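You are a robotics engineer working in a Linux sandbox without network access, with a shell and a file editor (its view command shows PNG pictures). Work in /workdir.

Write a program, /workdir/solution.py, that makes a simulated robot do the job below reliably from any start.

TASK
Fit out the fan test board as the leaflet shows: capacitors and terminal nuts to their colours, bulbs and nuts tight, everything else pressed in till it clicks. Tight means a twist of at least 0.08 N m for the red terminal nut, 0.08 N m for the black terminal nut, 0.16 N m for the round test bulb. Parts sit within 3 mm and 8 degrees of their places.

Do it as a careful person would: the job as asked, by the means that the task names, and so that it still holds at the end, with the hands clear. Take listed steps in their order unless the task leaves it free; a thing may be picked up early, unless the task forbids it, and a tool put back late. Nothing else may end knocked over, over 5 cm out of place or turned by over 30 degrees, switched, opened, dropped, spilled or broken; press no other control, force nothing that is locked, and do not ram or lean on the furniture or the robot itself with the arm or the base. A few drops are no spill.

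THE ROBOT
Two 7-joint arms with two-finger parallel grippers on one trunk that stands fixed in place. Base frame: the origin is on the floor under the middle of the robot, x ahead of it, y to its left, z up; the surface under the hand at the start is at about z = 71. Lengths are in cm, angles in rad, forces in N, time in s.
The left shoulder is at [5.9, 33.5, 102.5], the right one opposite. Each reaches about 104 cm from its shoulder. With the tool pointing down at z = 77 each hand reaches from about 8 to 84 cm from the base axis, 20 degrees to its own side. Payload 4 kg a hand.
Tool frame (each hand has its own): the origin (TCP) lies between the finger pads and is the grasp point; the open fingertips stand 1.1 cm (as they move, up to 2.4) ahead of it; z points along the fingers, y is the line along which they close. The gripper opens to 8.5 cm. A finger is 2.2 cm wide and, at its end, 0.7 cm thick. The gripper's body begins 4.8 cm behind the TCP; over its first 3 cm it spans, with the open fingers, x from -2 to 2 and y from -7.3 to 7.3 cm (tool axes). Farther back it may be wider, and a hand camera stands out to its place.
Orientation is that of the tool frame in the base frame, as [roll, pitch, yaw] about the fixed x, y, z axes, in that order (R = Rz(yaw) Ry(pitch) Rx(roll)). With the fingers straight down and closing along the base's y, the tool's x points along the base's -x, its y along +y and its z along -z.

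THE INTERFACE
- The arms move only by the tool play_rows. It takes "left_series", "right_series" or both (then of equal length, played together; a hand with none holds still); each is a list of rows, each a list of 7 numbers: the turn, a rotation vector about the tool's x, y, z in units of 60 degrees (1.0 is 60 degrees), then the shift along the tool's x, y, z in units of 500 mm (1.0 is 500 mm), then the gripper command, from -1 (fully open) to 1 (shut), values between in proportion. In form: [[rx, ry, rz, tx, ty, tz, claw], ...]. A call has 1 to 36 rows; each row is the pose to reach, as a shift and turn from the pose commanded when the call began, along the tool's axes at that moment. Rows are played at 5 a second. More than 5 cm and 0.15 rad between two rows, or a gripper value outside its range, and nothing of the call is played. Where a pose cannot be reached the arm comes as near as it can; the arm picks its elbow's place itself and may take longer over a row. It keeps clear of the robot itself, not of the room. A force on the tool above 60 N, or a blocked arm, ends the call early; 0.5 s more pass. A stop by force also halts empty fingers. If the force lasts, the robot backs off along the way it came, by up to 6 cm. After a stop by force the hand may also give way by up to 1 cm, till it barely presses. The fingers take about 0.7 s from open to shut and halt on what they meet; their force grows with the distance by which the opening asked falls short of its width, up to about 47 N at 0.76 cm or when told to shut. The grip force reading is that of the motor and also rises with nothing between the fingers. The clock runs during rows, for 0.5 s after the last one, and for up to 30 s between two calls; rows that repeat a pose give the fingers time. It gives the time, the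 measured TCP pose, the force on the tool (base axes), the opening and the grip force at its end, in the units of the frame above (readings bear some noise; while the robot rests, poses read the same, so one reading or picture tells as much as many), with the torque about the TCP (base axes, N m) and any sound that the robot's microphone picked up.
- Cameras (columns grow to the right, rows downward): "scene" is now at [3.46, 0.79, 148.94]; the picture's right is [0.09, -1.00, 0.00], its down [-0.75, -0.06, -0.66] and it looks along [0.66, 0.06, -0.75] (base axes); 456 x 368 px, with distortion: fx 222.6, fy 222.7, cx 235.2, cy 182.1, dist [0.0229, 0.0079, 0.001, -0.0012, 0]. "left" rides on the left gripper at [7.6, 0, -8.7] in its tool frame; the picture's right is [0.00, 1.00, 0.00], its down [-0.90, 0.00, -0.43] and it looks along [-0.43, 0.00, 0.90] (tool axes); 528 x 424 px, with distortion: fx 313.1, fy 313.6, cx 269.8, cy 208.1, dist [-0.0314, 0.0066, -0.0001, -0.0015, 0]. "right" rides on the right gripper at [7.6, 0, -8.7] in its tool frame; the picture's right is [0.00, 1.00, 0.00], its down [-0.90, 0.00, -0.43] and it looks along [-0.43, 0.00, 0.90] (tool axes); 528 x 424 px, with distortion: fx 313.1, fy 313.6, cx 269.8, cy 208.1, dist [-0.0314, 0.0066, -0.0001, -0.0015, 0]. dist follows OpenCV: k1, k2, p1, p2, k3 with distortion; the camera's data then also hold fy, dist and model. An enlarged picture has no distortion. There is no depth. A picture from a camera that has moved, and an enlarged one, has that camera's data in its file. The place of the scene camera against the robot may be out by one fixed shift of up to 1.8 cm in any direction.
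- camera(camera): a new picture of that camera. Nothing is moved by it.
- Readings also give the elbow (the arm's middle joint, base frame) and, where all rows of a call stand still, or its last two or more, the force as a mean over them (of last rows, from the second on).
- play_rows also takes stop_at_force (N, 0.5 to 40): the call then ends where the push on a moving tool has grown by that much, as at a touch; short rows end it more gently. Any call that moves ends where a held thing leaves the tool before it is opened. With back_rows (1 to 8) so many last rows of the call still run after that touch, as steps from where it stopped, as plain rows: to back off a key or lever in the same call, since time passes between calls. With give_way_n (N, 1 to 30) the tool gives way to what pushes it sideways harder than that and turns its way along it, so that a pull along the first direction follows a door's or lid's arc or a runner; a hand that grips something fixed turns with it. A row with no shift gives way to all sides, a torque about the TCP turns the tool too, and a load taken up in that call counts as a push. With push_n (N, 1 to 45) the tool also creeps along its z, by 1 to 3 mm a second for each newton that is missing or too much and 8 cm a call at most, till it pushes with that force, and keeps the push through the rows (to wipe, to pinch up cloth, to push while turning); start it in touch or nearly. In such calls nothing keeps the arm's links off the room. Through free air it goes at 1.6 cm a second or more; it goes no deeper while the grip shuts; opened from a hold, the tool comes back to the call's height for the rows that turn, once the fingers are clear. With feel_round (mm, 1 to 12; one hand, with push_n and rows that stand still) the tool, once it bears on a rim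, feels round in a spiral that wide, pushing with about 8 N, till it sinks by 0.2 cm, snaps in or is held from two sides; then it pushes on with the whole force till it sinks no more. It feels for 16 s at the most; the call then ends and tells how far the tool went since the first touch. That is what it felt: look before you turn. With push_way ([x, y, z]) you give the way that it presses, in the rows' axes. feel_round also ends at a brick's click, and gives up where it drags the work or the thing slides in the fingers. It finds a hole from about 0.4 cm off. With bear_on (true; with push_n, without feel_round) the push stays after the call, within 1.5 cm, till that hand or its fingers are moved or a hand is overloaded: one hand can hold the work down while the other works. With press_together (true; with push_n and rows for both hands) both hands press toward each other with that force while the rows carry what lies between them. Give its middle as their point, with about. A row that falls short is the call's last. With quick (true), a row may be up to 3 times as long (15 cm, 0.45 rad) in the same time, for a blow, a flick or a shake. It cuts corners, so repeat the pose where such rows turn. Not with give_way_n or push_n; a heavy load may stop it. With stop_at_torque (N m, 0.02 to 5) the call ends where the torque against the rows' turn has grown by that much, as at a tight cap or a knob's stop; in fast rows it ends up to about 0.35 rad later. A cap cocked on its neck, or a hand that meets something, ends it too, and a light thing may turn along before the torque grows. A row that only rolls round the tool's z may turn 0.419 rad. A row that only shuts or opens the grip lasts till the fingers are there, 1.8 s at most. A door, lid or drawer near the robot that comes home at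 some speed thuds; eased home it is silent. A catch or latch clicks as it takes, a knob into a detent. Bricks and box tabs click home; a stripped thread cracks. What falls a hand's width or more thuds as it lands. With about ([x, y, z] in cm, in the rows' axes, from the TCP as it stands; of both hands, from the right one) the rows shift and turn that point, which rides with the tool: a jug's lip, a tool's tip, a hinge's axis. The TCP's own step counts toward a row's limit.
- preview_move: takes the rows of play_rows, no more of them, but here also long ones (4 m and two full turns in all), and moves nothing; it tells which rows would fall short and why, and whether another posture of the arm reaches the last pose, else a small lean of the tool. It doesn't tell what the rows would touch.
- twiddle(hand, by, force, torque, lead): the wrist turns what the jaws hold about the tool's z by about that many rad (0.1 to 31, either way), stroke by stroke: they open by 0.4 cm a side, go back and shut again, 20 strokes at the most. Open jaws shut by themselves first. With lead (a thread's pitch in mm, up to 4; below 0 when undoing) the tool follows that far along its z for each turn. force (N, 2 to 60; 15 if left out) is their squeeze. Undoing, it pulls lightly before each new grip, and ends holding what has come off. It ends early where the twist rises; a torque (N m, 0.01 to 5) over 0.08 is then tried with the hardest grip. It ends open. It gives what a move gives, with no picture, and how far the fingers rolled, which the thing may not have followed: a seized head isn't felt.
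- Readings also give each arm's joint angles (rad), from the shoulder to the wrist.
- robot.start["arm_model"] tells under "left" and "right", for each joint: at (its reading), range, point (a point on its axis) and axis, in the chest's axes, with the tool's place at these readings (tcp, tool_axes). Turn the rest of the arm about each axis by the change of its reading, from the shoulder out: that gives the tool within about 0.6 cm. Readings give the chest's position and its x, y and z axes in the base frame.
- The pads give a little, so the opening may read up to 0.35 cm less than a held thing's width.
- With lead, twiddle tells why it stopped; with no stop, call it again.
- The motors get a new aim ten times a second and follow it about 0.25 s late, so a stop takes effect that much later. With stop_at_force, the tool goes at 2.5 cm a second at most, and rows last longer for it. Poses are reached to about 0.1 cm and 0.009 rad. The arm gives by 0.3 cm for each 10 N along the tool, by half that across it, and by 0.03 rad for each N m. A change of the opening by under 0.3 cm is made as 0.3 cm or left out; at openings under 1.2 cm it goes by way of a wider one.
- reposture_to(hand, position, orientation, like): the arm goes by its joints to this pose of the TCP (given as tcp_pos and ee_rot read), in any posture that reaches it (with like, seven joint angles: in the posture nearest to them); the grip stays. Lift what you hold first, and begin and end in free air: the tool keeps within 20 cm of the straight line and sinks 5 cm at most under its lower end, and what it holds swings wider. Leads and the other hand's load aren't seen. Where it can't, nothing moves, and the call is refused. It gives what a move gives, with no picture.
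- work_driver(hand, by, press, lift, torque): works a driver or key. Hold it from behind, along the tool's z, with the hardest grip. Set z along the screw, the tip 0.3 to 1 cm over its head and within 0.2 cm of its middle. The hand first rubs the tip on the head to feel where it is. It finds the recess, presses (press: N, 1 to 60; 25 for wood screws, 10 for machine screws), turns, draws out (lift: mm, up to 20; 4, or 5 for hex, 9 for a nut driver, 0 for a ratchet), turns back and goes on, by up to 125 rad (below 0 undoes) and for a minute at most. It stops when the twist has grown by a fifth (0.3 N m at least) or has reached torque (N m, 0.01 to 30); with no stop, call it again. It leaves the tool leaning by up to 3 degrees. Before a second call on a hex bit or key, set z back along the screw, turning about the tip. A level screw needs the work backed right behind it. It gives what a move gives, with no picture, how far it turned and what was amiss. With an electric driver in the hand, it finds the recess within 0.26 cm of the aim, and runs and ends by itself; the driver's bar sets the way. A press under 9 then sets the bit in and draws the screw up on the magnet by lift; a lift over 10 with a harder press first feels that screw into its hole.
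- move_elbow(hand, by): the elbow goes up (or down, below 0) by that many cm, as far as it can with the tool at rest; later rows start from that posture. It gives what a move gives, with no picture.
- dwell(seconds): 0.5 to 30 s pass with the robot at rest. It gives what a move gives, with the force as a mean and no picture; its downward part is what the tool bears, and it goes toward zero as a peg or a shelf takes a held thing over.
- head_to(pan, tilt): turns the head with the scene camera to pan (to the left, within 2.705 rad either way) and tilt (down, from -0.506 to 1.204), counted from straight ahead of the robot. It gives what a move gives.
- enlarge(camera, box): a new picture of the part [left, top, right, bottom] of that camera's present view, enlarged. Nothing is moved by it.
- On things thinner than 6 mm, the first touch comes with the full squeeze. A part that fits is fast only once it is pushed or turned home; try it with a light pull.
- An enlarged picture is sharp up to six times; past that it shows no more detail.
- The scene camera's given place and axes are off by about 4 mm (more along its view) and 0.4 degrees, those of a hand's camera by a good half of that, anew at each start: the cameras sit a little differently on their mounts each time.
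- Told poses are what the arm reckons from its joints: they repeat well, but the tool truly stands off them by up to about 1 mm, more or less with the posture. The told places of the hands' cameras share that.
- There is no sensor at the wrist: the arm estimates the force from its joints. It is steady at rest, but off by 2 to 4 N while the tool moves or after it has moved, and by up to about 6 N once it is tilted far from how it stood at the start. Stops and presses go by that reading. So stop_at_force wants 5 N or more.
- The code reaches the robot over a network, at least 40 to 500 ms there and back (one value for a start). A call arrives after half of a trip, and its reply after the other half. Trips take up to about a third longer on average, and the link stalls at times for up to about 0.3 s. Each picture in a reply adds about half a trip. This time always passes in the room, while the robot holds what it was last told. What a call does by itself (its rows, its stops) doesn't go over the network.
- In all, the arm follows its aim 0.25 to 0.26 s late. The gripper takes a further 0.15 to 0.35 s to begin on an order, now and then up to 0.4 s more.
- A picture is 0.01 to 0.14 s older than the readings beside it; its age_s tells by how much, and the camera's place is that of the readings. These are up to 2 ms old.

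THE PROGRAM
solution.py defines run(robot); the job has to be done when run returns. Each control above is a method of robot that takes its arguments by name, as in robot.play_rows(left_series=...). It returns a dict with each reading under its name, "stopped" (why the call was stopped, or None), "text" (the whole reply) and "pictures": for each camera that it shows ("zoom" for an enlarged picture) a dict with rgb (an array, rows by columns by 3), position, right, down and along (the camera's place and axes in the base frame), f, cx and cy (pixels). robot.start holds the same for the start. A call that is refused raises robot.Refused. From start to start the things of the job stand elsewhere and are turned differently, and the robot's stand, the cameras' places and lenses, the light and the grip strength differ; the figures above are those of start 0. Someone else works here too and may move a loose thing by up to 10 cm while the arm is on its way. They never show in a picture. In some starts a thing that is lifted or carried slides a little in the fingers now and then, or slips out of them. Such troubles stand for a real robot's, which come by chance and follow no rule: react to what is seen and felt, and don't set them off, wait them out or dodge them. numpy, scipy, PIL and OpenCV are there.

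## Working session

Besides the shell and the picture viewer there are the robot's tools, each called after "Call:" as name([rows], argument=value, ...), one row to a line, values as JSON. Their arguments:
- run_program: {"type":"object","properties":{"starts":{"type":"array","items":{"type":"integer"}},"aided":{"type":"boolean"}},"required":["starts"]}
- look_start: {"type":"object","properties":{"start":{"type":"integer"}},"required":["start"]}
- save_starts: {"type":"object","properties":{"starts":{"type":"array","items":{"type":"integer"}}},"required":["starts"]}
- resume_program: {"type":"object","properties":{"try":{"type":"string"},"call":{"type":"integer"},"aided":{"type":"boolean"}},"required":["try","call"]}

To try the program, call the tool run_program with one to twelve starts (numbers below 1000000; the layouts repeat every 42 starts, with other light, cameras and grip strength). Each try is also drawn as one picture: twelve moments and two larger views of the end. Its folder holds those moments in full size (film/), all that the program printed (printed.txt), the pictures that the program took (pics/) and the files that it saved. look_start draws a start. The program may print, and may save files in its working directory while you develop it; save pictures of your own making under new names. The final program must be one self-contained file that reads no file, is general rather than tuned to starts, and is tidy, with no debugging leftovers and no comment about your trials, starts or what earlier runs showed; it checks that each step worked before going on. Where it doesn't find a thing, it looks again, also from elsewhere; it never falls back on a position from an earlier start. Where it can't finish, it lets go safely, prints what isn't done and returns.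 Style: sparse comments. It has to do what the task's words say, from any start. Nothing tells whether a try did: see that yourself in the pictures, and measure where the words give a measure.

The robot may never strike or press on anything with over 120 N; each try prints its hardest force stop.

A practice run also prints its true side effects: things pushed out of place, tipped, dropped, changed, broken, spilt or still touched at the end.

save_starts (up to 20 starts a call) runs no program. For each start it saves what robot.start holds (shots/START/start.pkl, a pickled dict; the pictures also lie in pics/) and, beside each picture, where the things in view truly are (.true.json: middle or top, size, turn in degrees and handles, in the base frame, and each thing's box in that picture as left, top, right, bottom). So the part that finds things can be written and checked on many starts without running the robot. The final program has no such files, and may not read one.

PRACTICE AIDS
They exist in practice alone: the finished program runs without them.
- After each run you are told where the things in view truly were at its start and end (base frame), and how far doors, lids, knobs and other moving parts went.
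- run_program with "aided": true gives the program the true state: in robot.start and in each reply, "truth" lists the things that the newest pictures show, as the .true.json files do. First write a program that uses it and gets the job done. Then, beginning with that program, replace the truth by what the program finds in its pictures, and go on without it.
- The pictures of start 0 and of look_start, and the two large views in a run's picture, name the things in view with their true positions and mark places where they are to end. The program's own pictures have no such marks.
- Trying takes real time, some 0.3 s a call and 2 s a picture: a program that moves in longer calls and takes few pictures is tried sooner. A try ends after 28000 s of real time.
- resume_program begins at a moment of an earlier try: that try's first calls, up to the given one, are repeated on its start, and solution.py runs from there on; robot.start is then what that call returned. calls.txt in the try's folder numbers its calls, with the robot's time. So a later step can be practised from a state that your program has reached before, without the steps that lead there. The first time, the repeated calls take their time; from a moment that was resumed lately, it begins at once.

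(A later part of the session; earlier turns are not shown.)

```bash
cd /workdir && wc -l dev/*.py && ls runs | tail -20
```

```text
   279 dev/a_geom.py
   185 dev/b_models.py
   361 dev/c_vision.py
   273 dev/d_arm.py
     7 dev/ds.py
   266 dev/e_bench.py
   539 dev/f_plan.py
   702 dev/g_job.py
    38 dev/lib.py
    84 dev/measure.py
    47 dev/mini.py
    15 dev/mk.py
    14 dev/mont.py
    18 dev/off.py
    13 dev/ortho.py
    71 dev/z_debug.py
    10 dev/zm.py
  2922 total
026_start26
026_start64
026_start68
026_start70
026_start71
026_start72
027_start70
028_start70
029_start126
029_start128
029_start130
029_start132
029_start134
029_start136
029_start138
029_start140
029_start142
029_start144
029_start146
029_start148
```

```bash
cd /workdir && cat dev/e_bench.py
```

```text
# ---------------------------------------------------------------- what stands where

class Part:
    """One of the twenty parts. T is its pose while it lies loose, bay its pose on the board once it is fitted,
    trace about where it was left if it has been lost, and faith how much speaks for which of its ends is which."""

    def __init__(self, kind):
        self.kind, self.shape = kind, kind.shape
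        self.T = self.bay = self.last_seen = self.trace = None
        self.held, self.astray, self.setbacks, self.bad_holds = False, False, 0, []
        self.faith = 0.0

    @property
    def centre(self):
        return apply(self.T, self.shape.middle)

    def lose(self):
        self.last_seen, self.trace, self.T, self.bay = self.centre, None if self.held else self.T, None, None
        self.held, self.astray, self.setbacks = False, True, self.setbacks + 1


def overlap(kind, T, things):
    """The share of the part's core that lies inside other things."""
    P = apply(T, kind.core)
    inside = np.zeros(len(P), bool)
    for shape, U in things:
        if np.linalg.norm(apply(U, shape.middle) - P[0]) < shape.reach + 2 * kind.shape.reach:
            inside |= shape.distance(apply(inv(U), P)) < -0.1
    return inside.mean()


class Bench:
    """The board, the two mats, the leaflet and the parts, as last seen. Origin is the middle of the bench."""

    def __init__(self, jobs):
        self.jobs, self.parts = jobs, [Part(job.kind) for job in jobs]
        self.board = self.origin = self.leaflet = None
        self.mats, self.false_finds = {}, []

    @property
    def table(self):
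        return self.board[2, 3] - BOARD_HEIGHT

    def take_bearings(self, mat):
        """Reckons the bench's middle from the board or from the right mat, whichever stands more squarely."""
        T = max(self.board, moved(mat, -MAT_PLACES["right"]), key=lambda T: T[0, 0])
        self.origin = shift(*T[:2, 3], self.board[2, 3])

    def loose(self):
        return [p for p in self.parts if p.T is not None and p.bay is None and not p.held]

    def things(self, *skip):
        return [(BOARD, self.board), (LEAFLET, self.leaflet), *[(MATS[side], T) for side, T in self.mats.items()],
                *[(p.shape, self.board @ p.bay) for p in self.parts if p.bay is not None and p not in skip],
                *[(p.shape, p.T) for p in self.loose() if p not in skip]]

    def traces(self):
        return [(p.shape, p.trace) for p in self.parts if p.T is None and p.trace is not None]

    def grounds(self, centre, radius, on_board):
        """Free points of the table, the mats and perhaps the plate around a spot, grouped by how a part leans there."""
        P = grid([*centre[:2], self.table], radius, 0.25)
        (x, y, _), (behind, aside, _) = (apply(inv(T), P).T for T in (self.origin, self.leaflet))
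        P = P[(x > -23) & (y > -50) & ((behind < 0) | (np.abs(aside) > LEAFLET.high[1]))]
        over = (np.abs(apply(inv(self.board), P)[:, :2]) < (11.3, 16.3)).all(1)
        P[over, 2] = self.board[2, 3]
        P = P if on_board else P[~over]
        for shape, T in self.things():
            if shape.reach < 5:
                near = np.nonzero(np.linalg.norm(P - apply(T, shape.middle), axis=1) < shape.reach)[0]
                P = np.delete(P, near[shape.distance(apply(inv(T), P[near] + 1.1 * EZ)) < 0], 0)
        slopes = []
        for T in self.mats.values():
            beyond = apply(inv(T), P)[:, [0, 1, 0, 1]] * (1, 1, -1, -1) - np.tile(MAT_SIZE, 2) / 2
            for k, out in enumerate((EX, EY, -EX, -EY)):
                edge = (beyond.argmax(1) == k) & (np.abs(beyond[:, k] - 0.5) < 1.2) & (P[:, 2] < T[2, 3])
                slopes.append((about(T[:3, :3] @ np.cross(EZ, out), 18 * DEG),
                               P[edge] + np.outer(MAT_HEIGHT - 0.33 * beyond[edge, k], EZ)))
            P[:, 2] = np.maximum(P[:, 2], T[2, 3] * (beyond.max(1) < 0.2))
        return [(UPRIGHT, P), *slopes]

    def places(self, kind, grounds, fallen):
        places = [(rest, *ground) for rest in (kind.rests if fallen else kind.usual) for ground in grounds]
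        mat = self.mats.get("right" if kind.name == "lens" else "left")
        if kind.in_holder and mat is not None:
            height, play = kind.in_holder + kind.shape.low[2], 1.25 * (kind.name == "link")
            spots = [grid(apply(mat, np.array([*at, height])), play, 0.25) for at in HOLDERS[kind.name]]
            places.append((UPRIGHT, UPRIGHT, np.vstack(spots)))
        for job in self.jobs:
            if fallen and job.kind is kind and not job.part:
                heights = np.arange(0, job.depth + 0.3, 0.25) + kind.shape.low[2]
                places.append((UPRIGHT, UPRIGHT, apply(self.board @ job.seat, np.outer(heights, EZ))))
        return places

    def is_seated(self, kind, T):
        return any(job.takes(kind, T, self.board) for job in self.jobs if not job.part)

    def miss(self, part, score):
        """Gives up a part that was not to be had; if it also looked wrong close up, that is held against the spot."""
        if score < DOUBTFUL and part.setbacks:
            self.false_finds.append((part.kind, part.T))
        part.lose()

    def likelihood(self, kind, T):
        """Less than 1 for an unusual pose, and for a spot where such a part has been taken to be in error."""
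        errors = sum(k is kind and kind.differ(T, U)[0] < 2.5 for k, U in self.false_finds)
        return 0.7 ** errors * (0.8 if T[2, 2] < -0.9 else 0.55 if self.is_seated(kind, T) else 1)

    def settle(self, kind, T, views, others, rough=True):
        """Fits a guess to the pictures that show it; gives its score and its pose."""
        top = apply(T, kind.shape.middle)[None] + 0.5 * EZ
        views = [v for v in views if v.clear(top, [(BOARD, self.board)] * int(top[0, 2] < self.board[2, 3]))[0]]
        if len(views) < 2:
            return None, T
        if rough:
            T = fit(kind.shape, T, views, (0.45, 0.35, 0.25), belief((1, 1, 0.1), (0.025, 0.025, 0.3)), others, 3)
        T = fit(kind.shape, T, views, (0.3, 0.2, 0.15, 0.1), belief((1, 1, 0.4), (0.15, 0.15, 0.3)), others, 2)
        return judge(kind.shape, T, views, others, kind.colour), T

    def check_mats(self, views, centre):
        """Seeks a mat near the centre afresh, in case it has been moved."""
        for side, T in self.mats.items():
            if np.linalg.norm((T[:3, 3] - centre)[:2]) < 22:
                others = [(shape, U) for shape, U in self.things() if shape is not MATS[side]]
                score = judge(MATS[side], T, views, others, COLOURS.index("mat"))
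                found = locate(MATS[side], "mat", T, views, 13, 30, others) if score < 0.3 else (0, T)
                note('  mat', side, score, found[0], (found[1] - T)[:2, 3])  #D
                if found[0] > max(0.25, score + 0.08):
                    self.mats[side] = found[1]

    def sort_out(self, views, centre, radius, wanted, fallen):
        """Checks the parts that the pictures should show, then seeks the missing ones of the wanted kinds."""
        for part in self.loose():
            score, T = self.settle(part.kind, part.T, views, self.things(part), False)
            if score is not None:
                part.last_seen, part.T = part.centre, T if score > SURE else None
        missing = [p for p in self.parts if p.T is None and p.bay is None and not p.held and p.kind.name in wanted]
        if not missing:
            return
        cues, known, found = [Cues(v, 1.0) for v in views], self.things(), []
        grounds = self.grounds(centre, radius, fallen)
        for kind in dict.fromkeys(p.kind for p in missing):
            count = sum(p.kind is kind for p in missing)
            tries = guesses(kind, self.places(kind, grounds, fallen), cues, 8 + 5 * count + 6 * fallen)
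            found += [(*self.settle(kind, T, views, known), kind) for T in tries]
        found = [(score * self.likelihood(kind, T), T, kind) for score, T, kind in found if score]
        while missing and found:
            found.sort(key=first_of)
            score, T, kind = found.pop()
            if score < DOUBTFUL:
                break
            part = next((p for p in missing if p.kind is kind), None)
            others = self.things()[int(self.is_seated(kind, T)):]
            if part and overlap(kind, T, others) < (0.25 if kind.name == "bulb" else 0.1):
                part.T, part.trace, part.faith = T, None, 0.5 if fallen else 1.5
                missing.remove(part)
                part.score = score  #D
        self.left_over = found  #D
        for part in self.loose():
            part.T = self.settle(part.kind, part.T, views, self.things(part), False)[1]
            for view in views if part.kind.family == "capacitor" else ():
                part.T = right_way_round(part, part.T, view, self.things(part))


SURE, DOUBTFUL = 0.3, 0.22
CLOSE_UP = (0.2, 0.14, 0.1, 0.07, 0.05)


def close_fit(shape, T, view, others, info, wide=()):
    return fit(shape, T, [view], wide + CLOSE_UP, info, others, play=0.005)


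def end_over_end(T, length):
    return T @ pose(about(EY, np.pi), length * EZ)


def end_vote(kind, T, view, others):
    """How much the colour of a capacitor's visible end speaks for this pose; below zero it speaks against it."""
    ends = (0, -1), (kind.shape.high[2], 1)
    facing, z, out = max((unit(view.eye - apply(T, z * EZ)) @ T[:3, 2] * out, z, out) for z, out in ends)
    disc, rim = (apply(T, r * yaws(18)[:, 0] + z * EZ) for r in (0.5, 1.1))
    disc = disc[view.clear(disc, in_line(kind.shape, T, view, others))]
    if facing < 0.22 or len(disc) < 8:
        return 0.0
    colour = np.median(view.colours(disc), 0) + 10
    if kind.name.startswith("white"):  # the metal end can glare, so a bright end proves little
        return out * np.clip(5 - 8 * colour.mean() / np.percentile(view.colours(rim).mean(1) + 10, 70), -1, 3)
    hue = np.array(PALETTE[COLOURS[kind.colour]][:2])
    return out * np.clip(4 - 8 * np.log(colour[:2] / colour[1:]) @ hue / (hue @ hue), -3, 3)


def right_way_round(part, T, view, others):
    """The pose, turned end over end once the pictures taken so far speak against it."""
    kind, shape = part.kind, part.shape

    def edge_vote(lengths):
        tries = [close_fit(shape, end_over_end(T, z), view, others, belief(0.2, 0.02)) for z in lengths]
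        best, U = max(((support(shape, U, view, others), U) for U in tries), key=first_of)
        return U, support(shape, T, view, others) - best

    if kind.family == "capacitor":
        other, vote = end_over_end(T, shape.high[2]), end_vote(kind, T, view, others)
        if vote and kind.name.startswith("white") and np.linalg.norm(view.eye - T[:3, 3]) < 0.025 * view.f:
            edges = edge_vote([shape.high[2]])[1]
            vote += np.clip(edges - np.clip(edges, -5, 5), -3, 3)
    elif kind.family == "rocker":
        other, edges = edge_vote([2.6, shape.high[2]])
        vote = np.clip(edges / 2, -3, 3)
    else:
        return T
    faith = min(part.faith + vote, 4)
    part.faith = abs(faith)
    if faith < 0 or vote < 0: note('  FAITH', part.kind.name, faith, vote)  #D
    return T if faith >= 0 else other


# Per reason for doubt: the margin by which a slid pose has to fit better (0: none is sought), what a turn in the
# fingers costs for each rad, and how many degrees it may come to.
DOUBTS = {None: (0, 20, 0), "new": (6, 20, 8), "touched": (0, 6, 0), "failed": (2.5, 4, 35),
          "slid": (0.5, 20, 35), "knocked": (0.5, 5, 35), "swung": (0.5, 3, 122)}


def fit_held(kind, expected, tool, width, view, others, doubt):
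    """The pose of a held part: one of the expected, of which the first is the likeliest, unless it has slid."""
    shape, axes, by_globe = kind.shape, tool[:3, :3], kind.name == "bulb" and width > 3.6
    margin, stiffness, widest = DOUBTS[doubt]
    tight = belief((0.1, 0.06, 0.15), (0.015, 0.025, 0.015), axes)
    loose = belief((0.4, 0.06, 0.4), (0.015, 0.01 if by_globe else 0.25, 0.015), axes)
    core = apply(inv(tool) @ expected[0], kind.core)
    outside = np.maximum(np.abs(core[:, 0]) - 1.1, core[:, 2] - fingertip(width)).clip(0)
    pivot = tool @ pose(None, core[outside < outside.min() + 0.1].mean(0))

    def rank(T):
        turned = min(kind.differ(T, U)[1] for U in expected)
        too_far = max(0, turned - (widest + 4) * DEG) if margin else 0
        return support(shape, T, view, others) - stiffness * turned - 60 * too_far

    stayed = [close_fit(shape, T, view, others, tight) for T in expected]
    best = stayed[np.argmax([rank(T) - 1.5 * k for k, T in enumerate(stayed)])]
    RATIO[:] = [rank(T) for T in stayed]  #D
    if margin:
        swings = [0] if by_globe else np.linspace(-widest, widest, 1 + 2 * int(np.ceil(widest / 17.5)))
        shifts = [(0, 0, 0), *(0.6 * about(EY, np.arange(0, 360, 45 if by_globe else 90) * DEG)[:, 0])]
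        tries = [pivot @ pose(about(EY, a * DEG), d) @ inv(pivot) @ expected[0] for a in swings for d in shifts]
        tries = sorted((fit(shape, T, [view], (0.45, 0.3, 0.2), loose, others, 2, 0.005) for T in tries), key=rank)
        slid = max((close_fit(shape, T, view, others, loose) for T in tries[-7:] + expected), key=rank)
        RATIO.append(rank(slid))  #D
        best = slid if rank(slid) > rank(best) + np.clip(rank(best) + 1.5, 0.5, margin) else best
    return point_bulb(shape, best, axes[:, 1], view, others) if by_globe else best


def point_bulb(shape, T, closing, view, others):
    """Swings a bulb about its globe to where the picture shows its base, unless that is hidden."""
    globe, across = apply(T, shape.globe[1]), np.cross(closing, T[:3, 2])
    if angle(view.eye - globe, T[:3, 2]) < 46 * DEG or not view.clear(apply(T, EZ[None]), others)[0]:
        return T
    swings = [(a, 0) for a in np.arange(-39, 40, 1.5)]
    swings += itertools.product(range(-39, 40, 3), (-12, -8, -4, 4, 8, 12))
    tries = [pose(turn((a * closing + b * across) * DEG), globe) @ moved(T, -globe) for a, b in swings]
    scores = np.array([support(shape, U, view, others, 0.25, 0.08) for U in tries])
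    return tries[(scores - np.abs(swings) @ (0.08, 0.12)).argmax()]


RATIO = []  #D
```

```bash
cd /workdir && sed -n 1,360p dev/g_job.py
```

```text
# ---------------------------------------------------------------- the job

# Per side, from the bench's middle: where the camera stands, what it looks at, and how the hand is turned.
SURVEY = {"right": [((-20, -30, 32), (-9, -30), 0), ((-4, -42, 32), (-7, -32), 0), ((3, -40, 32), (11, -32), 0),
                    ((-8, -32, 32), (11, -30), 0), ((1, -20, 32), (10, -28), 0), ((1, -26, 32), (-7, -28), 0),
                    ((-12, -12, 32), (-11, -18), 0), ((-8, -8, 32), (0, 0), 70), ((-3, -2, 19), (-1, -6), 85),
                    ((-8, -2, 32), (0, 0), -70), ((-3, -8, 19), (-1, -4), -85)],
          "left": [((-20, 30, 32), (-9, 30), 0), ((-4, 42, 32), (-7, 32), 0), ((-4, 38, 32), (6, 32), 0),
                   ((2, 22, 32), (5, 30), 0), ((1, 26, 32), (-7, 28), 0), ((-10, 24, 32), (4, 30), 0),
                   ((-12, 12, 32), (-11, 18), 0), ((-8, 8, 32), (0, 0), -70), ((-3, -2, 19), (-1, 2), -85),
                   ((-8, 2, 32), (0, 0), 70), ((-3, 4, 19), (-1, 0), 85)]}
STOCK = {"right": list(KINDS)[:8], "left": list(KINDS)[8:]}
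ON_TABLE = belief((1, 1, 0.02), (0.001, 0.001, 0.1))
TROUBLE = (Setback, ArithmeticError, LookupError, ValueError)


def squeeze(kind, width):
    """The opening to ask for: shut, but gentle on glass."""
    return width - 0.6 if kind.name == "bulb" and width > 2.8 else 0.0


def on_table(T):
    """The board's pose, level and standing on the table."""
    return pose(frame(EZ, T[:3, 1]), (*T[:2, 3], TABLE_HEIGHT + BOARD_HEIGHT))


def swivel(T, axis, by):
    """Poses that turn the tool clockwise about an upright axis."""
    n = int(abs(by) / 0.12) + 1
    return [pose(about(EZ, -by * k / n), axis) @ moved(T, -axis) for k in range(1, n + 1)]


class Fitter:
    def __init__(self, robot):
        self.robot, self.jobs, self.readings = robot, jobs(), dict(robot.start, clicked=False)
        self.arms = [Arm(robot, side, self.readings) for side in ("left", "right")]
        self.bench = Bench(self.jobs)

    @property
    def clicked(self):
        return self.readings["clicked"]

    def other(self, arm):
        return self.arms[self.arms[0] is arm]

    def go(self, arm, goal, relief, opening=None, needed=True):
        """Takes an arm to the goal, with the other one out of its way unless that holds a part."""
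        if not self.other(arm).part:
            self.other(arm).park(relief)
        if opening is not None:
            arm.rise(relief)
            arm.opening = opening
        if not arm.travel(goal, relief) and needed:
            raise Setback(f"the {arm.side} arm does not reach its goal")

    def view_from(self, arm, eye, target, relief, roll=0):
        self.go(arm, arm.viewpoint(eye, target, relief, roll), relief, needed=False)
        return arm.view()

    # ------------------------------------------------------------ finding things

    def find_board(self):
        """Finds the board, the right mat and the leaflet roughly with the head's camera."""
        picture, (pan, tilt) = self.robot.start["pictures"]["scene"], self.robot.start["head pan, tilt"]
        found = []
        for aside in (0, 0.3, -0.3, 0.6, -0.6):
            view = View(picture, balance=white_balance(picture["rgb"]))
            found.append((*locate(BOARD, "plate", on_table(shift(62, 0)), [view], 24, 180), view))
            note('board', found[-1][0], found[-1][1][:3, 3], RATIO)  #D
            if found[-1][0] > 0.2:
                break
            for arm in self.arms:
                arm.move(moved(arm.T, arm.rest[:3, 3] - arm.T[:3, 3]))
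            self.robot.head_to(pan=pan + aside, tilt=tilt)
            picture = self.robot.camera(camera="scene")["pictures"]["scene"]
        score, board, view = max(found, key=first_of)
        if score < 0.1:
            raise Setback("the board is not to be found")
        self.bench.board = on_table(board)
        beside = shift(*on_table(board)[:3, 3] + MAT_PLACES["right"])
        self.bench.take_bearings(locate(MATS["right"], "mat", beside, [view], 12, 12, [(BOARD, board)])[1])
        behind = moved(self.bench.origin, LEAFLET_PLACE)
        score, leaflet = locate(LEAFLET, "white", behind, [view], 9, 12, [(BOARD, board)])
        self.bench.leaflet = moved(leaflet if score > 0.2 else behind, -EX)  # a little nearer, to be safe
        note('origin', self.bench.origin[:3, 3], 'leaflet', score, (leaflet - self.bench.origin)[:2, 3])  #D

    def calibrate(self, arm, views):
        """Fits the board together with the error of the camera's mount, and takes the plate as a grey card."""
        before = views[0].T
        board = locate(BOARD, "plate", self.bench.board, [views[k] for k in (6, 7, 9)], 4, 6)[1]
        for spans in ((0.8, 0.6, 0.45, 0.3), (0.3, 0.2, 0.15, 0.1)):
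            board = fit(BOARD, on_table(board), views, spans, ON_TABLE, every=2, mount=belief(0.3, 0.004))
        arm.mount = arm.mount @ inv(before) @ views[0].T
        plate = apply(board, BOARD.skin[BOARD.skin[:, 6] == COLOURS.index("plate"), :3])
        light = np.log(np.vstack([v.colours(plate[v.clear(plate, [])]) for v in views]) + 1)
        arm.balance = np.exp((-0.045, 0, 0.043) - np.median(light - light.mean(1, keepdims=True), 0))
        for view in views:
            view.rgb *= np.float32(arm.balance)
        self.bench.board = on_table(board)
        note('calib', arm.side, (inv(before) @ views[0].T)[:3, 3], rotvec((inv(before) @ views[0].T)[:3, :3]) / DEG, board[:3, 3], eul(board), judge(BOARD, board, views))  #D

    def survey(self, arm):
        bench, relief = self.bench, Relief(self.bench)
        views = [self.view_from(arm, apply(bench.origin, np.array(eye)),
                                apply(bench.origin, np.array([*target, -BOARD_HEIGHT])), relief, roll)
                 for eye, target, roll in SURVEY[arm.side]]
        self.calibrate(arm, views)
        beside = moved(bench.origin, MAT_PLACES[arm.side])
        bench.mats[arm.side] = locate(MATS[arm.side], "mat", beside, views[:6], 7, 180, [(BOARD, bench.board)])[1]
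        before = bench.origin
        bench.take_bearings(bench.mats["right"])
        bench.leaflet = bench.origin @ inv(before) @ bench.leaflet
        note('mat', bench.mats[arm.side][:3, 3], RATIO, 'origin', bench.origin[:3, 3])  #D
        bench.sort_out(views, bench.origin[:3, 3] + (0, 24 * arm.link.side, 0), 26, STOCK[arm.side], False)
        note('found', *[f'{p.kind.name[:5]}{p.centre.round(1)}{p.score:.2f}' if p.T is not None else p.kind.name + ' MISSING' for p in bench.parts if p.kind.name in STOCK[arm.side]])  #D
        snap('survey', views[:7], bench.things())  #D

    def take_stock(self):
        if restore(self): return  #D
        self.find_board()
        for arm in reversed(self.arms):
            self.survey(arm)

    def inspect(self, spot, radius):
        """Looks at a patch of the bench from four sides and brings what is known of it up to date."""
        bench, relief = self.bench, Relief(self.bench)
        spot = np.array([*spot[:2], bench.table])
        arm = self.arms[int(spot[1] < 0)]
        arm.rise(relief)
        arm.opening = 8.5
        views = [self.view_from(arm, spot + (x, y, 22 + radius), spot, relief)
                 for x, y in ((-13, 0), (-3, -10), (4, 0), (-3, 10))]
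        others = bench.things()[1:]
        board = fit(BOARD, on_table(bench.board), views, (0.8, 0.6, 0.45, 0.3, 0.2, 0.15), ON_TABLE, others, 2)
        if judge(BOARD, board, views, others) > max(0.2, judge(BOARD, bench.board, views, others)) + 0.05:
            note('  board moved', (board - bench.board)[:3, 3], eul(board))  #D
            bench.board = on_table(board)
        bench.check_mats(views, spot)
        bench.sort_out(views, spot, radius, KINDS, True)
        note('inspect', spot, 'missing', [p.kind.name for p in bench.parts if p.T is None and p.bay is None])  #D
        snap('inspect', views, bench.things())  #D

    def seek(self, part):
        """Looks for a missing part all over the bench, first where it is likeliest."""
        near = part.last_seen
        if near is None:
            near = apply(self.bench.origin, np.array([0, 28 if part.kind.name in STOCK["left"] else -28, 0]))
        spots = [apply(self.bench.origin, np.array([x, y, 0])) for x in (-11, 7) for y in (-38, -19, 0, 19, 38)]
        for spot in sorted(spots, key=lambda s: np.linalg.norm(s - near)):
            self.inspect(spot, 13)
            if any(p.kind is part.kind for p in self.bench.loose()):
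                return
        self.bench.false_finds.clear()
        raise Missing(f"no {part.kind.name} is to be found")

    def check_grasp(self, arm):
        """Measures how the part sits in the fingers; tells whether that is much as it was taken to be."""
        part, kind, others, believed = arm.part, arm.part.kind, self.bench.things(), arm.load
        view = arm.view(apply(believed, kind.shape.middle), kind.shape.reach + 0.7)
        doubt, expected = arm.doubt, [believed] + [arm.T @ inv(arm.planned.G)] * (arm.doubt == "failed")
        if doubt != "new":
            expected[0] = view.T @ inv(arm.sight[0].T) @ arm.sight[1]
            if has_slid(kind.shape, *arm.sight, view):
                doubt = "knocked" if doubt else "slid"
            if doubt and kind.name == "bulb" and arm.width < 3.6:
                doubt = "swung"
        found = fit_held(kind, expected, arm.T, arm.width, view, others, doubt)
        T = right_way_round(part, found, view, others)
        note('  in hand', judge(kind.shape, T, [view], others, kind.colour), arm.doubt, doubt, np.round(GATE, 2) if arm.doubt != 'new' else '', np.round(RATIO, 1), (apply(T, kind.shape.middle) - apply(believed, kind.shape.middle)) @ arm.T[:3, :3], (rotvec(T[:3, :3] @ believed[:3, :3].T) @ arm.T[:3, :3] / DEG).round(1), 'SLID' * int(doubt != arm.doubt or np.any(np.greater(kind.differ(believed, T), (0.17, 0.06)))))  #D
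        snap('hand', [view], [(kind.shape, T)], others)  #D
        arm.grasp, arm.doubt = Grasps(inv(T) @ arm.T, arm.grasp.width, arm.grasp.flaw), None
        if doubt not in (None, "touched") or T is not found:
            arm.sight = view, T
        if T is not found:
            arm.planned = arm.grasp
        return np.all(np.less(kind.differ(believed, T), (0.3, 0.1)))

    def check_board(self, arm, job, radius):
        """Measures where the board is, around the job's place and as this camera sees it."""
        bench = self.bench
        held = [(arm.part.shape, arm.load)] if arm.part else []
        view = arm.view(apply(bench.board @ job.seat, job.depth * EZ), radius, held)
        others = bench.things()[1:]
        score, board, wide = 0.0, bench.board, (0.7, 0.5, 0.35) if radius > 5 else ()
        for turned in (0, -4, 4, -9, 9) if wide else (0,):
            T = on_table(bench.board @ job.seat @ pose(about(EZ, turned * DEG)) @ inv(job.seat))
            T = close_fit(BOARD, T, view, others, belief((1, 1, 0.04), (0.002, 0.002, 0.02)), wide)
            score, board = max((score, board), (judge(BOARD, T, [view], others) - 0.08 * bool(turned), T), key=first_of)
            if score > 0.4:
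                break
        note('  board', score, (board @ job.seat - bench.board @ job.seat)[:3, 3], eul(board)[2])  #D
        snap('board', [view], [(BOARD, board), *held], others)  #D
        if score > 0.15:
            bench.board = board
        elif wide:
            self.find_board_again(arm)

    def find_board_again(self, arm):
        bench, relief, before = self.bench, Relief(self.bench), self.bench.board
        views = [self.view_from(arm, before[:3, 3] + (-8, y, 36), before[:3, 3], relief) for y in (-6, 6)]
        score, board = locate(BOARD, "plate", on_table(before), views, 13, 30, bench.things()[1:])
        note('  board again', score, board[:3, 3], eul(board))  #D
        if score > 0.15:
            bench.board = on_table(board)
        raise Setback("the board was not where it had been")

    # ------------------------------------------------------------ moving parts

    def shut(self, arm, part, grasp):
        """Closes the fingers on a part; tells whether they found its width."""
        arm.grip(squeeze(part.kind, grasp.width))
        if not -0.4 < arm.width - grasp.width < 0.3:
            note('  BAD WIDTH', arm.width, grasp.width)  #D
            arm.grip(max(arm.width, grasp.width) + 0.6)
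            part.bad_holds.append(grasp)
            return False
        arm.part, arm.grasp, arm.planned, arm.doubt, part.held = part, grasp, grasp, "new", True
        return True

    def let_go(self, arm, slack=0.4):
        arm.part = None
        arm.grip(arm.width + 2 * slack)

    def draw_out(self, arm):
        arm.move(moved(arm.T, 2.2 * straight_up(arm.T)), 0.6)

    def reach_down(self, arm, goal, relief):
        """Brings the open fingers down round a part; tells whether nothing was in their way."""
        near = moved(goal, 1.8 * straight_up(goal))
        self.go(arm, moved(near, EZ * max(0.8, relief.lift(near, arm.cloud(), 0.7))), relief)
        return arm.creep(near) and arm.creep(goal, 0.3)

    def pick(self, part, step):
        """Takes a part, unless a close look shows it so far off that the step has to be planned anew."""
        arm, kind, relief, others = step.arm, part.kind, Relief(self.bench), self.bench.things(part)
        opening, watch = step.grasp.width + 2 * step.slack, step.T @ step.grasp.G @ shift(z=-5.5)
        self.go(arm, moved(watch, EZ * relief.lift(watch, hand_cloud(float(step.grasp.width), 0.5))), relief, opening)
        view = arm.view(part.centre, kind.shape.reach + 2)
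        tries = [close_fit(kind.shape, step.T, view, others, belief((0.5, 0.5, 0.07), (0.07, 0.07, 0.3)), wide)
                 for wide in ((), (0.45, 0.35, 0.3))]
        T = right_way_round(part, max(tries, key=lambda U: support(kind.shape, U, view, others)), view, others)
        note('  sees', judge(kind.shape, T, [view], others, kind.colour), np.round(kind.differ(step.T, T), 2))  #D
        snap('pick', [view], [(kind.shape, T)], others)  #D
        score = judge(kind.shape, T, [view], others, kind.colour)
        if score < max(0.1, DOUBTFUL / (1 + part.setbacks)):
            self.bench.miss(part, score)
            raise Setback(f"the {kind.name} is not where it was")
        part.T = T
        if np.any(np.greater(kind.differ(step.T, T), np.array([0.35, 0.12]) * (0.3 + 1.4 * step.slack))):
            return
        if not (self.reach_down(arm, T @ step.grasp.G, relief) and self.shut(arm, part, step.grasp)):
            self.draw_out(arm)
            part.bad_holds.append(step.grasp)
            self.bench.miss(part, score)
            raise Setback(f"the fingers missed the {kind.name}")
        arm.grasp = Grasps(step.grasp.G @ shift(*(inv(T @ step.grasp.G) @ arm.T)[:3, 3] * (1, 0, 1)),
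                           step.grasp.width, step.grasp.flaw)
        self.check_grasp(arm)
        self.draw_out(arm)
        arm.rise(Relief(self.bench))

    def aim(self, giver, taker, grasp):
        """Where the taker has to go, by its own view of the part, and the grasp that it gets there."""
        kind, shape, believed = giver.part.kind, giver.part.shape, giver.load
        view = taker.view(apply(believed, shape.middle), shape.reach + 1.5, [giver.blind])
        T = close_fit(shape, believed, view, (), belief((0.15, 0.15, 0.07), 0.015, view.T[:3, :3]), (0.3,))
        note('  taker sees', judge(shape, T, [view], (), kind.colour), (apply(T, shape.middle) - apply(believed, shape.middle)) @ taker.T[:3, :3])  #D
        snap('taker', [view], [(shape, T)])  #D
        if judge(shape, T, [view], (), kind.colour) > 0.25:
            return T @ grasp.G, grasp
        if kind.name != "bulb" or giver.width > 3.6:
            return believed @ grasp.G, grasp
        T = fit_held(kind, [believed], giver.T, giver.width, view, (), "swung")
        note('  SWUNG', judge(shape, T, [view], (), kind.colour), np.round(kind.differ(T, believed), 2))  #D
        goal = moved(believed @ grasp.G, apply(T, shape.globe[1]) - apply(believed, shape.globe[1]))
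        return goal, Grasps(inv(T) @ goal, grasp.width, grasp.flaw)

    def hand_over(self, giver, step, planner):
        taker, part, relief = step.arm, giver.part, planner.relief
        spot = planner.meeting(giver, giver.grasp, taker, step.grasp)
        if spot is None:
            part.bad_holds.append(step.grasp)
            raise Setback("the hands cannot meet")
        self.go(giver, spot @ giver.grasp.G, relief)
        if not self.check_grasp(giver):
            return
        self.go(taker, giver.load @ step.grasp.G @ shift(z=-13), relief, step.grasp.width + 0.9)
        taker.move(giver.load @ step.grasp.G @ shift(z=-5), 2, stop_at_force=10)
        goal, grasp = self.aim(giver, taker, step.grasp)
        if not (taker.creep(goal @ shift(z=-2)) and taker.creep(goal, 0.3) and self.shut(taker, part, grasp)):
            taker.move(goal @ shift(z=-12), 1.5)
            taker.park(relief)
            part.bad_holds.append(step.grasp)
            raise Setback(f"the {taker.side} hand missed the {part.kind.name}")
        self.let_go(giver)
        giver.move(giver.T @ shift(z=-10), 1.2)
        giver.park(relief)
        self.check_grasp(taker)

    def set_down(self, arm, step, relief):
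        part = arm.part
        self.go(arm, moved(step.T @ arm.grasp.G, 2.5 * EZ), relief)
        self.check_grasp(arm)
        if arm.creep(moved(step.T @ arm.grasp.G, 0.5 * EZ)):
            arm.creep(moved(step.T @ arm.grasp.G, -0.6 * EZ), 0.12, 6)
        part.T, part.held = moved(arm.load, EZ * (step.T - arm.load)[2, 3]), False
        self.let_go(arm, 0.5)
        self.draw_out(arm)

    def put_aside(self, arm):
        """Puts the held part down out of the way: in a proper rest if it can, else just as it hangs."""
        part = arm.part
        planner = Planner(self.arms, self.bench, part, None)
        step = planner.aside(arm, arm.grasp)
        plan_note(None, step)  #D
        if step.action:
            return self.set_down(arm, step, planner.relief)
        goal = pose(FINGERS_DOWN, planner.clearing())
        self.go(arm, moved(goal, EZ * planner.relief.lift(goal, arm.cloud())), planner.relief)
        arm.creep(goal, 0.2, 6)
        part.T, part.held = arm.load, False
        part.lose()
        self.let_go(arm, 0.8)
        self.draw_out(arm)

    def nudge(self, part, planner):
        """Slides a hemmed-in part free; tells whether there was a way to."""
        arm, start, way = planner.nudge()
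        if arm is None:
            return False
        note(' > nudge', arm.side, start[:3, 3], way)  #D
        relief = Relief(self.bench)
        self.go(arm, moved(start, EZ * relief.lift(start, hand_cloud(0, 0.0))), relief, 0.0)
        if arm.creep(start, 0.3):
            arm.creep(moved(start, way), 0.2, 10)
            arm.move(moved(arm.T, -0.4 * unit(way)))
        part.T = moved(part.T, way)
        part.lose()
        return True

    # ------------------------------------------------------------ fitting parts

    def height(self, arm, job):
        """How far the held part's foot is above the rim of its place."""
        return (inv(self.bench.board @ job.seat) @ arm.load)[2, 3] - job.depth

    def has_entered(self, arm, job, pressed=False):
        """Whether the held part stands in its place, neither on the rim nor deeper than it could be."""
        T = inv(self.bench.board @ job.seat) @ arm.load
        return ((-0.3 if pressed else job.catch) < T[2, 3] < job.depth - job.entry
                and np.hypot(*T[:2, 3]) < 0.75 and angle(T[:3, 2], EZ) < 15 * DEG)

    def insert(self, arm, job, step, relief):
        """Starts the held part into its place; tells whether it stayed in the fingers as planned."""
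        bench, seat = self.bench, inv(self.bench.board) @ step.T

        def over(height):
            return bench.board @ shift(z=job.depth + height) @ seat @ arm.grasp.G
```

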